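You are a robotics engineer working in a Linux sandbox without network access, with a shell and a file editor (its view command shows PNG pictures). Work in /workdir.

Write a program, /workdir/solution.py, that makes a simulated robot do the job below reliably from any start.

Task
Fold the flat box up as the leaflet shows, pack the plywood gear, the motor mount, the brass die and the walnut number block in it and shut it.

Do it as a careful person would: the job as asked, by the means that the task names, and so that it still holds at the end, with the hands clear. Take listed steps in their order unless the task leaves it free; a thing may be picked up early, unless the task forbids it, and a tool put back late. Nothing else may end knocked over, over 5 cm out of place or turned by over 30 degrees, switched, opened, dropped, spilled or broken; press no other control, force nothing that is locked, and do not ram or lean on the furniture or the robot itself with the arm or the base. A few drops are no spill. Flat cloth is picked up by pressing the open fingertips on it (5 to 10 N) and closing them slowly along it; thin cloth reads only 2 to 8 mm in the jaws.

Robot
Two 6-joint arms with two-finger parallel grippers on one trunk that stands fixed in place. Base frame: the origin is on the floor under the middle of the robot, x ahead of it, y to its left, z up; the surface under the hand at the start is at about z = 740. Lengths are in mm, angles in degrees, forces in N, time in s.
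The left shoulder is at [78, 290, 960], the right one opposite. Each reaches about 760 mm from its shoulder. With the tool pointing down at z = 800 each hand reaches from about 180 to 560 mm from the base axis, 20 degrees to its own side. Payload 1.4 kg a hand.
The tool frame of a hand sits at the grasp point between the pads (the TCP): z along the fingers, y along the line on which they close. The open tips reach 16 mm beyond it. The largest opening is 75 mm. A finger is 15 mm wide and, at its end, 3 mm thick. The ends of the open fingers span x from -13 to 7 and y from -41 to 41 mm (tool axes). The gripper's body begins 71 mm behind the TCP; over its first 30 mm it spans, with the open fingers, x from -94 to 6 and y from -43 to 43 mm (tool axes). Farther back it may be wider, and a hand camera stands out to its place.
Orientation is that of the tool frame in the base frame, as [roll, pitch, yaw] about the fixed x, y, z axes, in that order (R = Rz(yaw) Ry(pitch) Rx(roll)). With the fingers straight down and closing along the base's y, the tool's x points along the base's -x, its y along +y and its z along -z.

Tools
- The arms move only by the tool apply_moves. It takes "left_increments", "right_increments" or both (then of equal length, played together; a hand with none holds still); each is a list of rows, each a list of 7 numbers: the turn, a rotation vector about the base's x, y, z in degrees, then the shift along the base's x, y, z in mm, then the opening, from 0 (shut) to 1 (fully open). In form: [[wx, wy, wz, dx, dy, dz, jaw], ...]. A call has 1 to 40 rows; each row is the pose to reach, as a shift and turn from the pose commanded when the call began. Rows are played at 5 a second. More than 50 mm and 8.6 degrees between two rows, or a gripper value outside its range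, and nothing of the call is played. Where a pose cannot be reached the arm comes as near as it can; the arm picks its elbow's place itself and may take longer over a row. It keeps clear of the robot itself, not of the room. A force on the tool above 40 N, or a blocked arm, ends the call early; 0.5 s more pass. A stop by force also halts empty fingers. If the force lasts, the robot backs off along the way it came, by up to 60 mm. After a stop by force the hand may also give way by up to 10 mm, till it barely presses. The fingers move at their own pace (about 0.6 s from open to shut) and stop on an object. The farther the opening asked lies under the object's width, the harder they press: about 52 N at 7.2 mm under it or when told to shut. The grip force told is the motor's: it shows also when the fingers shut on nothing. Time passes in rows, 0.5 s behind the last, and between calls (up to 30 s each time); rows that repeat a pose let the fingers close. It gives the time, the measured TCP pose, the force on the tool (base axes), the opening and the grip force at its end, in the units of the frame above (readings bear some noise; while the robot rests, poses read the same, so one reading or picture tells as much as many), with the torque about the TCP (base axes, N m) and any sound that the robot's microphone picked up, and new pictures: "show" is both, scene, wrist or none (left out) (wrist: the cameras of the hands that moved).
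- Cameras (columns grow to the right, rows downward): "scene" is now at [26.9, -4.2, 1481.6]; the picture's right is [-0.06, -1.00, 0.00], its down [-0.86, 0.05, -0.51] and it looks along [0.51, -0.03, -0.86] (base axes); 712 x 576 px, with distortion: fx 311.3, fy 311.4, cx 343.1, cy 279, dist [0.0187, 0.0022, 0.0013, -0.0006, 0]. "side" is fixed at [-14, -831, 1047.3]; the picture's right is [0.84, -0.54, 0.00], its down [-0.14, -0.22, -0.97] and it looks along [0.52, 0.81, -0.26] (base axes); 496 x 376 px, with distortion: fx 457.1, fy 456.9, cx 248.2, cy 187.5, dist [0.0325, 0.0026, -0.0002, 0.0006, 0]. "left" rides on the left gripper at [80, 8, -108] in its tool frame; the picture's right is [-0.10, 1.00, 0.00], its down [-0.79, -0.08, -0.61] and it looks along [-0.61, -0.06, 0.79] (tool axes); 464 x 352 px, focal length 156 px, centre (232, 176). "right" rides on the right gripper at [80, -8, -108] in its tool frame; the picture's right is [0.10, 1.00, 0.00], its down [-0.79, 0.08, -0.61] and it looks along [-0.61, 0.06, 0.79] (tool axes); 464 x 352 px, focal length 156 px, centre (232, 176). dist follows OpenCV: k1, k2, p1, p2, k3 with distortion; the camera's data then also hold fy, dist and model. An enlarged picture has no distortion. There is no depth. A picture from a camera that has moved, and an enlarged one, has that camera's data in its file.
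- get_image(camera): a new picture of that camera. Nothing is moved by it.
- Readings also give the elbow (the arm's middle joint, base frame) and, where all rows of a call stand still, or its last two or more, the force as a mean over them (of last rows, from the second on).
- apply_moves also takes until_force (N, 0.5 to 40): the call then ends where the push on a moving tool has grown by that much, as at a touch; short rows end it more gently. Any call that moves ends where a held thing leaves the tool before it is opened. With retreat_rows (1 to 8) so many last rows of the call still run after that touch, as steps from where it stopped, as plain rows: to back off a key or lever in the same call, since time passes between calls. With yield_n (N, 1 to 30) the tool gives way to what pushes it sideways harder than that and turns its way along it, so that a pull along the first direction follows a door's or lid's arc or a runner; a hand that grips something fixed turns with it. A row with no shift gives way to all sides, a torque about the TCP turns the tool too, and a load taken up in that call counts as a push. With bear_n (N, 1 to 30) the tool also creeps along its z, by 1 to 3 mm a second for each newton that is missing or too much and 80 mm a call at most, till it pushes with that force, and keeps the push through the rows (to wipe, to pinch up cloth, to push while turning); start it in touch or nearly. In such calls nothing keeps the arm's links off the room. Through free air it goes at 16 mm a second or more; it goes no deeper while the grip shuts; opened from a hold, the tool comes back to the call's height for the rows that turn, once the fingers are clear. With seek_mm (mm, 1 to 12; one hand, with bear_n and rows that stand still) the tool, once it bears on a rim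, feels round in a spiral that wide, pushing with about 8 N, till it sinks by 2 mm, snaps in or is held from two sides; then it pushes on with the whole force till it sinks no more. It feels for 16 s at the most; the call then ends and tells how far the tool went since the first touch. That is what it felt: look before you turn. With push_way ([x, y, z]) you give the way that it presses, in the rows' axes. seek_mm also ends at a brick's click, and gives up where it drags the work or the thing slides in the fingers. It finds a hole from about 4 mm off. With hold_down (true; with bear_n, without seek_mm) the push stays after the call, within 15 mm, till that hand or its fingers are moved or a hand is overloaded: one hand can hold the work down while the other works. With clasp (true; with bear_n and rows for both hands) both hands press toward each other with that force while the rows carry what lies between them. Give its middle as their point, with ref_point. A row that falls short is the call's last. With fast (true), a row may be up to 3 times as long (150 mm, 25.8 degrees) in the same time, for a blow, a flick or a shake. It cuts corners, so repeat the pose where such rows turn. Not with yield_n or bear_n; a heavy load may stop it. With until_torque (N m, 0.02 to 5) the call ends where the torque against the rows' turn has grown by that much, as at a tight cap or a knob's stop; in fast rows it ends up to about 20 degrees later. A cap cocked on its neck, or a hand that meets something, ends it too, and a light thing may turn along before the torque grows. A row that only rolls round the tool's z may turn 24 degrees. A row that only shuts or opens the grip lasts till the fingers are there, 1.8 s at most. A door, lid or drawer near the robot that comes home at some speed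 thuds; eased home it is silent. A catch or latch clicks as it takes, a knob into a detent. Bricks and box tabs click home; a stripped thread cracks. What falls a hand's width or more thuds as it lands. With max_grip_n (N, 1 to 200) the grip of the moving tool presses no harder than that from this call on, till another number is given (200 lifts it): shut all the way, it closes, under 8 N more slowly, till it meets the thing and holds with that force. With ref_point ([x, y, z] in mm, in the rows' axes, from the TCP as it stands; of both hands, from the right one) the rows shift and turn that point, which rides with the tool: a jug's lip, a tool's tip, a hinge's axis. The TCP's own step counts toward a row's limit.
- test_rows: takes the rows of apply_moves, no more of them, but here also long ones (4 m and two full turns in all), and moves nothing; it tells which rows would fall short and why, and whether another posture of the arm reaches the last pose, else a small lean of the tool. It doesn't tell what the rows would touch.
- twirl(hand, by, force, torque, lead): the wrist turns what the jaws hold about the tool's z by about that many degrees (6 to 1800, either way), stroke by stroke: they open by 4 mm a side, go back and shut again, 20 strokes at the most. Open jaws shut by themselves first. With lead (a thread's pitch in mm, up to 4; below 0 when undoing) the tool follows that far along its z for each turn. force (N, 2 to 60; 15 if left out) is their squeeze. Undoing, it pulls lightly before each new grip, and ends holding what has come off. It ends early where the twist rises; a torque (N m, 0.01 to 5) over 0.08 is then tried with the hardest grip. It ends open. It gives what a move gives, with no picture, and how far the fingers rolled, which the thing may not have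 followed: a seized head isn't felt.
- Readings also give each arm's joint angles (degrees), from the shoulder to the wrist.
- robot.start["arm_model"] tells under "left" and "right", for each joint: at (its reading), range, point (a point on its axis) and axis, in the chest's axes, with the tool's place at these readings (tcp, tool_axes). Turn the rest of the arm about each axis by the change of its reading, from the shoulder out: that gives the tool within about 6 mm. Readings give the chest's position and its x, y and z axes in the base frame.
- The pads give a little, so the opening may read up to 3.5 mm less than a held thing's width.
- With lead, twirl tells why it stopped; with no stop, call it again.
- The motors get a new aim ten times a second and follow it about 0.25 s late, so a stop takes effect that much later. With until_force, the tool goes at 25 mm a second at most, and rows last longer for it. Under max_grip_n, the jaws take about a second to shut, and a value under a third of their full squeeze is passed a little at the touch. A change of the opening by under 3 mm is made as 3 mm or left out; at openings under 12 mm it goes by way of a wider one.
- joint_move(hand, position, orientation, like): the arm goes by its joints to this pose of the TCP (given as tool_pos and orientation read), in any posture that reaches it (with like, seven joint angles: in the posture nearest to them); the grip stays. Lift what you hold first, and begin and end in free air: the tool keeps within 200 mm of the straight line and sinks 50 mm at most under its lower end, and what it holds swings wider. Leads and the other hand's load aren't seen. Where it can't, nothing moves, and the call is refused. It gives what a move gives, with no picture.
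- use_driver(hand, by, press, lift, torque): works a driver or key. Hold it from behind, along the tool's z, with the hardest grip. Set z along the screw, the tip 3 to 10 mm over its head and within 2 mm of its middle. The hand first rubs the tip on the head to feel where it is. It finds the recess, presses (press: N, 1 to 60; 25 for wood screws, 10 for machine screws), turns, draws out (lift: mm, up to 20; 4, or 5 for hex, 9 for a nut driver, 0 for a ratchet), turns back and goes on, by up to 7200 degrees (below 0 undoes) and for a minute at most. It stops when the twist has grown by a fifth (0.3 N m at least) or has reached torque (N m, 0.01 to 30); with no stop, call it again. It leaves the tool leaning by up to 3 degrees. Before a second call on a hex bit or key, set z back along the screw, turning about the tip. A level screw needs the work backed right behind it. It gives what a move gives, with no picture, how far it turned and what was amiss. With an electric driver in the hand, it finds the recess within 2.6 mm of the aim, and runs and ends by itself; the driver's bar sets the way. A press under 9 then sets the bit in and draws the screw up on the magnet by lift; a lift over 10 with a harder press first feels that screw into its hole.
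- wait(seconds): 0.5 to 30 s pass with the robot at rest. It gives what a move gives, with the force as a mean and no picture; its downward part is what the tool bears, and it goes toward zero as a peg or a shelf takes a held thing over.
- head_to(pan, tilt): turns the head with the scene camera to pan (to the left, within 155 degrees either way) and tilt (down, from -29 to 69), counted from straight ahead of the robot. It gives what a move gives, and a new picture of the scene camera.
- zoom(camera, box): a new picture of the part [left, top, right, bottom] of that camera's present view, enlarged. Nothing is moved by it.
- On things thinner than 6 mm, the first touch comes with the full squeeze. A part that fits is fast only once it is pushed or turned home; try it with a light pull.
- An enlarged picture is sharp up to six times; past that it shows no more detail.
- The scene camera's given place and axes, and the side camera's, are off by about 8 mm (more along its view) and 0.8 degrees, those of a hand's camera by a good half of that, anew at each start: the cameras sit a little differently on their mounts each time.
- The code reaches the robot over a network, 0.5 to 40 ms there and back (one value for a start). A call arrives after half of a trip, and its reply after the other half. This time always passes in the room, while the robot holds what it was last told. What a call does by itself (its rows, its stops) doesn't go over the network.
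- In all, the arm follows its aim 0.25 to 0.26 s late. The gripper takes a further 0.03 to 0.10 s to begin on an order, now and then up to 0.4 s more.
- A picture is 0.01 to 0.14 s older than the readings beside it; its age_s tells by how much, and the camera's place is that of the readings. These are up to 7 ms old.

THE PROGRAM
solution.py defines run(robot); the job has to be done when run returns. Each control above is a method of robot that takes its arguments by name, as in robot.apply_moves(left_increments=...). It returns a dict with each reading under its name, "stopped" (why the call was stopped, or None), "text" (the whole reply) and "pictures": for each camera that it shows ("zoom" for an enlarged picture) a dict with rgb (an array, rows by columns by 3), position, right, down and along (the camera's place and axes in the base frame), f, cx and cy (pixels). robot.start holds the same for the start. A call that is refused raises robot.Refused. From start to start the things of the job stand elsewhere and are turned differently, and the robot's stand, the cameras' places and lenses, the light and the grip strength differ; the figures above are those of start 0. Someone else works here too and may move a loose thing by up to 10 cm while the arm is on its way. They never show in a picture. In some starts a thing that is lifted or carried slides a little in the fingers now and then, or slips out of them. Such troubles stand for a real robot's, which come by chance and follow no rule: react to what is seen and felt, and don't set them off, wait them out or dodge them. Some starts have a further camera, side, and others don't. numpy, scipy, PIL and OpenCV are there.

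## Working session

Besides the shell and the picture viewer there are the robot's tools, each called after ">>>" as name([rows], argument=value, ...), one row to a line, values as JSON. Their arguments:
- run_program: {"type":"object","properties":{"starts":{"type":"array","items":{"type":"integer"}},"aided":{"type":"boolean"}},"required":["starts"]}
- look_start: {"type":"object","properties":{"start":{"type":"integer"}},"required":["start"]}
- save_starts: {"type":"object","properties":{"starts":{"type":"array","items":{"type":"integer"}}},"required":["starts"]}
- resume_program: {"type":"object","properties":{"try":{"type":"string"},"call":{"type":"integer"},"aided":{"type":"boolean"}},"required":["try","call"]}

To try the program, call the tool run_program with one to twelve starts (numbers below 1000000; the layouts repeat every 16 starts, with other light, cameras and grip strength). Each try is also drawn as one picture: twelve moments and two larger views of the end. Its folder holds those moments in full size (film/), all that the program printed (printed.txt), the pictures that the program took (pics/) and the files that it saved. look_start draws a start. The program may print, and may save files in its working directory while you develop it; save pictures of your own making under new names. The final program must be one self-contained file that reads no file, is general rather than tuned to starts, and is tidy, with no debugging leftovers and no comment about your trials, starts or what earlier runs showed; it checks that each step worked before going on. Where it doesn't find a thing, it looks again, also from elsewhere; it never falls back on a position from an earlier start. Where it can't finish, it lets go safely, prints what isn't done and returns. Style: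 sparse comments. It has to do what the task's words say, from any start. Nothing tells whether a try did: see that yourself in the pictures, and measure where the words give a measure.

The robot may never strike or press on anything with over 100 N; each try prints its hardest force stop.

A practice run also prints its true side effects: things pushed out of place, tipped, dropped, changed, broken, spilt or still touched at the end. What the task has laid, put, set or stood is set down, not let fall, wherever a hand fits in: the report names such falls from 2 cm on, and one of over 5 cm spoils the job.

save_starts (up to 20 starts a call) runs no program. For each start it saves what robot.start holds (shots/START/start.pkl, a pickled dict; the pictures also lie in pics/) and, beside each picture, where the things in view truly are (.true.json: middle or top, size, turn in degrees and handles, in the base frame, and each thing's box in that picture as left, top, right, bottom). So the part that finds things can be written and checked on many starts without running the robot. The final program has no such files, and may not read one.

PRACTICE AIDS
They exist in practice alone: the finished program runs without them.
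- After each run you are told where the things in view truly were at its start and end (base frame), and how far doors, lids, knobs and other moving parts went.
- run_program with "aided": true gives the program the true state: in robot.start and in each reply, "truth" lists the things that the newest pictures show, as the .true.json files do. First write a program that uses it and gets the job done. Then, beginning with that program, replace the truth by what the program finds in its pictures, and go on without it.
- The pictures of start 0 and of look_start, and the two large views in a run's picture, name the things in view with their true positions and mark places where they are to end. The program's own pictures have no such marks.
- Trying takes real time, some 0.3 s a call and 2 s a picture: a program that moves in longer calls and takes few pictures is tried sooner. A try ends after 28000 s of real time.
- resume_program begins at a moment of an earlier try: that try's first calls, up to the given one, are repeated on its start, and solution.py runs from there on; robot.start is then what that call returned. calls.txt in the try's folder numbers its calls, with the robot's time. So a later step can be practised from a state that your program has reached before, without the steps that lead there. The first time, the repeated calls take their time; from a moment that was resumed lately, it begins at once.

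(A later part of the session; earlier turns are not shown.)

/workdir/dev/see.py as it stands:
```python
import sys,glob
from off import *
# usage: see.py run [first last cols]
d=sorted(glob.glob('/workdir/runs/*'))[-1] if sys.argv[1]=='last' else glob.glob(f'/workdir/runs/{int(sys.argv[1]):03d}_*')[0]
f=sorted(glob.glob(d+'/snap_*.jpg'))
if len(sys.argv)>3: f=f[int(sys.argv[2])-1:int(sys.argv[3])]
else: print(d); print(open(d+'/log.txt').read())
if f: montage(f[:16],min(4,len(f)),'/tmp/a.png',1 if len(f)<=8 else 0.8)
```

>>> resume_program(try="011_start14", call=82, aided=true)

```text
start 14: the program ran to its end; ended at 110 s after 6 calls; force stops 1, the hardest at 40 N; side effects: parts box is still touched; picture: runs/018_start14/film.png
truly, at the start (base frame, mm): flat box middle [325.0, -154.0, 741.0], turned 123.0 degrees; plywood gear middle [702.0, 155.0, 749.0], turned 101.0 degrees; flat box inside top [324.0, -155.0, 743.0], turned 123.0 degrees; motor mount middle [558.0, -33.0, 748.0], turned 109.0 degrees; brass die middle [504.0, 60.0, 748.0], turned 18.0 degrees; walnut number block middle [713.0, -9.0, 749.0], turned 27.0 degrees; flat box right side middle [264.0, -60.0, 741.0], turned to -0.0 degrees (shut 90.0, open 0.0); flat box back wall middle [236.0, -213.0, 741.0], turned to -0.0 degrees (shut 90.0, open 0.0); flat box front wall middle [415.0, -96.0, 741.0], turned to -0.0 degrees (shut 90.0, open 0.0); flat box right back ear middle [175.0, -119.0, 741.0], turned to 0.0 degrees (shut 90.0, open 0.0); flat box right front ear middle [354.0, -2.0, 741.0], turned to -0.0 degrees (shut 90.0, open 0.0); flat box left side middle [387.0, -248.0, 741.0], turned to 0.0 degrees (shut 90.0, open 0.0); flat box wall top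 middle [439.0, -80.0, 741.0], turned to -0.0 degrees (shut 90.0, open 0.0); flat box inner wall middle [463.0, -64.0, 741.0], turned to -0.0 degrees (shut 90.0, open 0.0); flat box left back ear middle [297.0, -306.0, 741.0], turned to 0.0 degrees (shut 90.0, open 0.0); flat box left front ear middle [477.0, -189.0, 741.0], turned to -0.0 degrees (shut 90.0, open 0.0)
truly, at the end (base frame, mm): flat box middle [331.0, -156.0, 741.0], turned 125.0 degrees; plywood gear middle [702.0, 155.0, 749.0], turned 101.0 degrees; flat box inside top [330.0, -157.0, 743.0], turned 125.0 degrees; motor mount middle [558.0, -33.0, 748.0], turned 109.0 degrees; brass die middle [504.0, 60.0, 748.0], turned 18.0 degrees; walnut number block middle [713.0, -9.0, 749.0], turned 27.0 degrees; flat box right side middle [267.0, -65.0, 745.0], turned to 7.3 degrees (shut 90.0, open 0.0); flat box right front ear middle [356.0, -3.0, 745.0], turned to 0.0 degrees (shut 90.0, open 0.0); flat box front wall middle [419.0, -95.0, 742.0], turned to 0.0 degrees (shut 90.0, open 0.0); flat box wall top middle [443.0, -79.0, 742.0], turned to 0.0 degrees (shut 90.0, open 0.0); flat box right back ear middle [180.0, -126.0, 745.0], turned to 0.0 degrees (shut 90.0, open 0.0); flat box inner wall middle [466.0, -62.0, 742.0], turned to 0.0 degrees (shut 90.0, open 0.0); flat box back wall middle [244.0, -218.0, 741.0], turned to 0.0 degrees (shut 90.0, open 0.0); flat box left back ear middle [308.0, -309.0, 742.0], turned to 0.5 degrees (shut 90.0, open 0.0); flat box left lid wing middle [215.0, -361.0, 742.0], turned to 0.0 degrees (shut 90.0, open 0.0); flat box left side middle [396.0, -248.0, 742.0], turned to 0.0 degrees (shut 90.0, open 0.0)
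truly, parts that move: flat box right side turns from 90 (shut) to 0 (open) degrees: -0 at the start, -0 to 7.3 on the way, 7.3 at the end; flat box back wall turns from 90 (shut) to 0 (open) degrees: -0 at the start, -0 to -0 on the way, 0 at the end; flat box front wall turns from 90 (shut) to 0 (open) degrees: -0 at the start, -0 to -0 on the way, 0 at the end; flat box right back ear turns from 90 (shut) to 0 (open) degrees: 0 at the start, 0 to 0 on the way, 0 at the end; flat box right front ear turns from 90 (shut) to 0 (open) degrees: -0 at the start, -0 to -0 on the way, 0 at the end; flat box left side turns from 90 (shut) to 0 (open) degrees: 0 at the start, 0 to 0 on the way, 0 at the end; flat box wall top turns from 90 (shut) to 0 (open) degrees: -0 at the start, -0 to -0 on the way, 0 at the end; flat box inner wall turns from 90 (shut) to 0 (open) degrees: -0 at the start, -0 to -0 on the way, 0 at the end
exception
```

```bash
cd /workdir/dev; python3 see.py last
```

```text
/workdir/runs/018_start14
      seat tips [53.7 -1.2] [-7.1  2.2] grip 0.0 w 60.9 off 15.0 F [-0.8 -0.1  4.6]
      press tips [54.7 -2.5] [-6.1  0.6] grip 0.1 w 60.9 off 65.0 F [-1.3 -0.  19.9]
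      squeeze tips [52.2 -2.2] [-0.8 -0.4] grip 7.7 w 53.0 off 54.0 F [-1.5  5.  17.9]
   >> 88 stops so far: 1, the hardest at 40 N
   >> 88 stopped in row 6 (left hand): the force on the tool passed its limit at 40 N (the readings are from after the stop); the commanded pose is now the measured one
Traceback (most recent call last):
  File "solution.py", line 897, in run
    try: _run(robot)
         ~~~~^^^^^^^
  File "solution.py", line 888, in run
    flat_fold(rig,'left','side+',45,180,50.5)
    ~~~~~~~~~^^^^^^^^^^^^^^^^^^^^^^^^^^^^^^^^
  File "solution.py", line 877, in flat_fold
    rig.play({side:path[1:]},jaws={side:ws[1:]},pushes={side:(0,0,-N)}); tell(f'roll {rho:.0f}')
    ~~~~~~~~^^^^^^^^^^^^^^^^^^^^^^^^^^^^^^^^^^^^^^^^^^^^^^^^^^^^^^^^^^^
  File "solution.py", line 613, in play
    self.send({side: r[:40] for side, r in rows.items()}, options)
    ~~~~~~~~~^^^^^^^^^^^^^^^^^^^^^^^^^^^^^^^^^^^^^^^^^^^^^^^^^^^^^
  File "solution.py", line 631, in send
    raise Trouble('a move was cut short: %s' % self.reply['stopped'])
<run_path>.Trouble: a move was cut short: stopped in row 6 (left hand): the force on the tool passed its limit at 40 N (the readings are from after the stop); the commanded pose is now the measured one
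```

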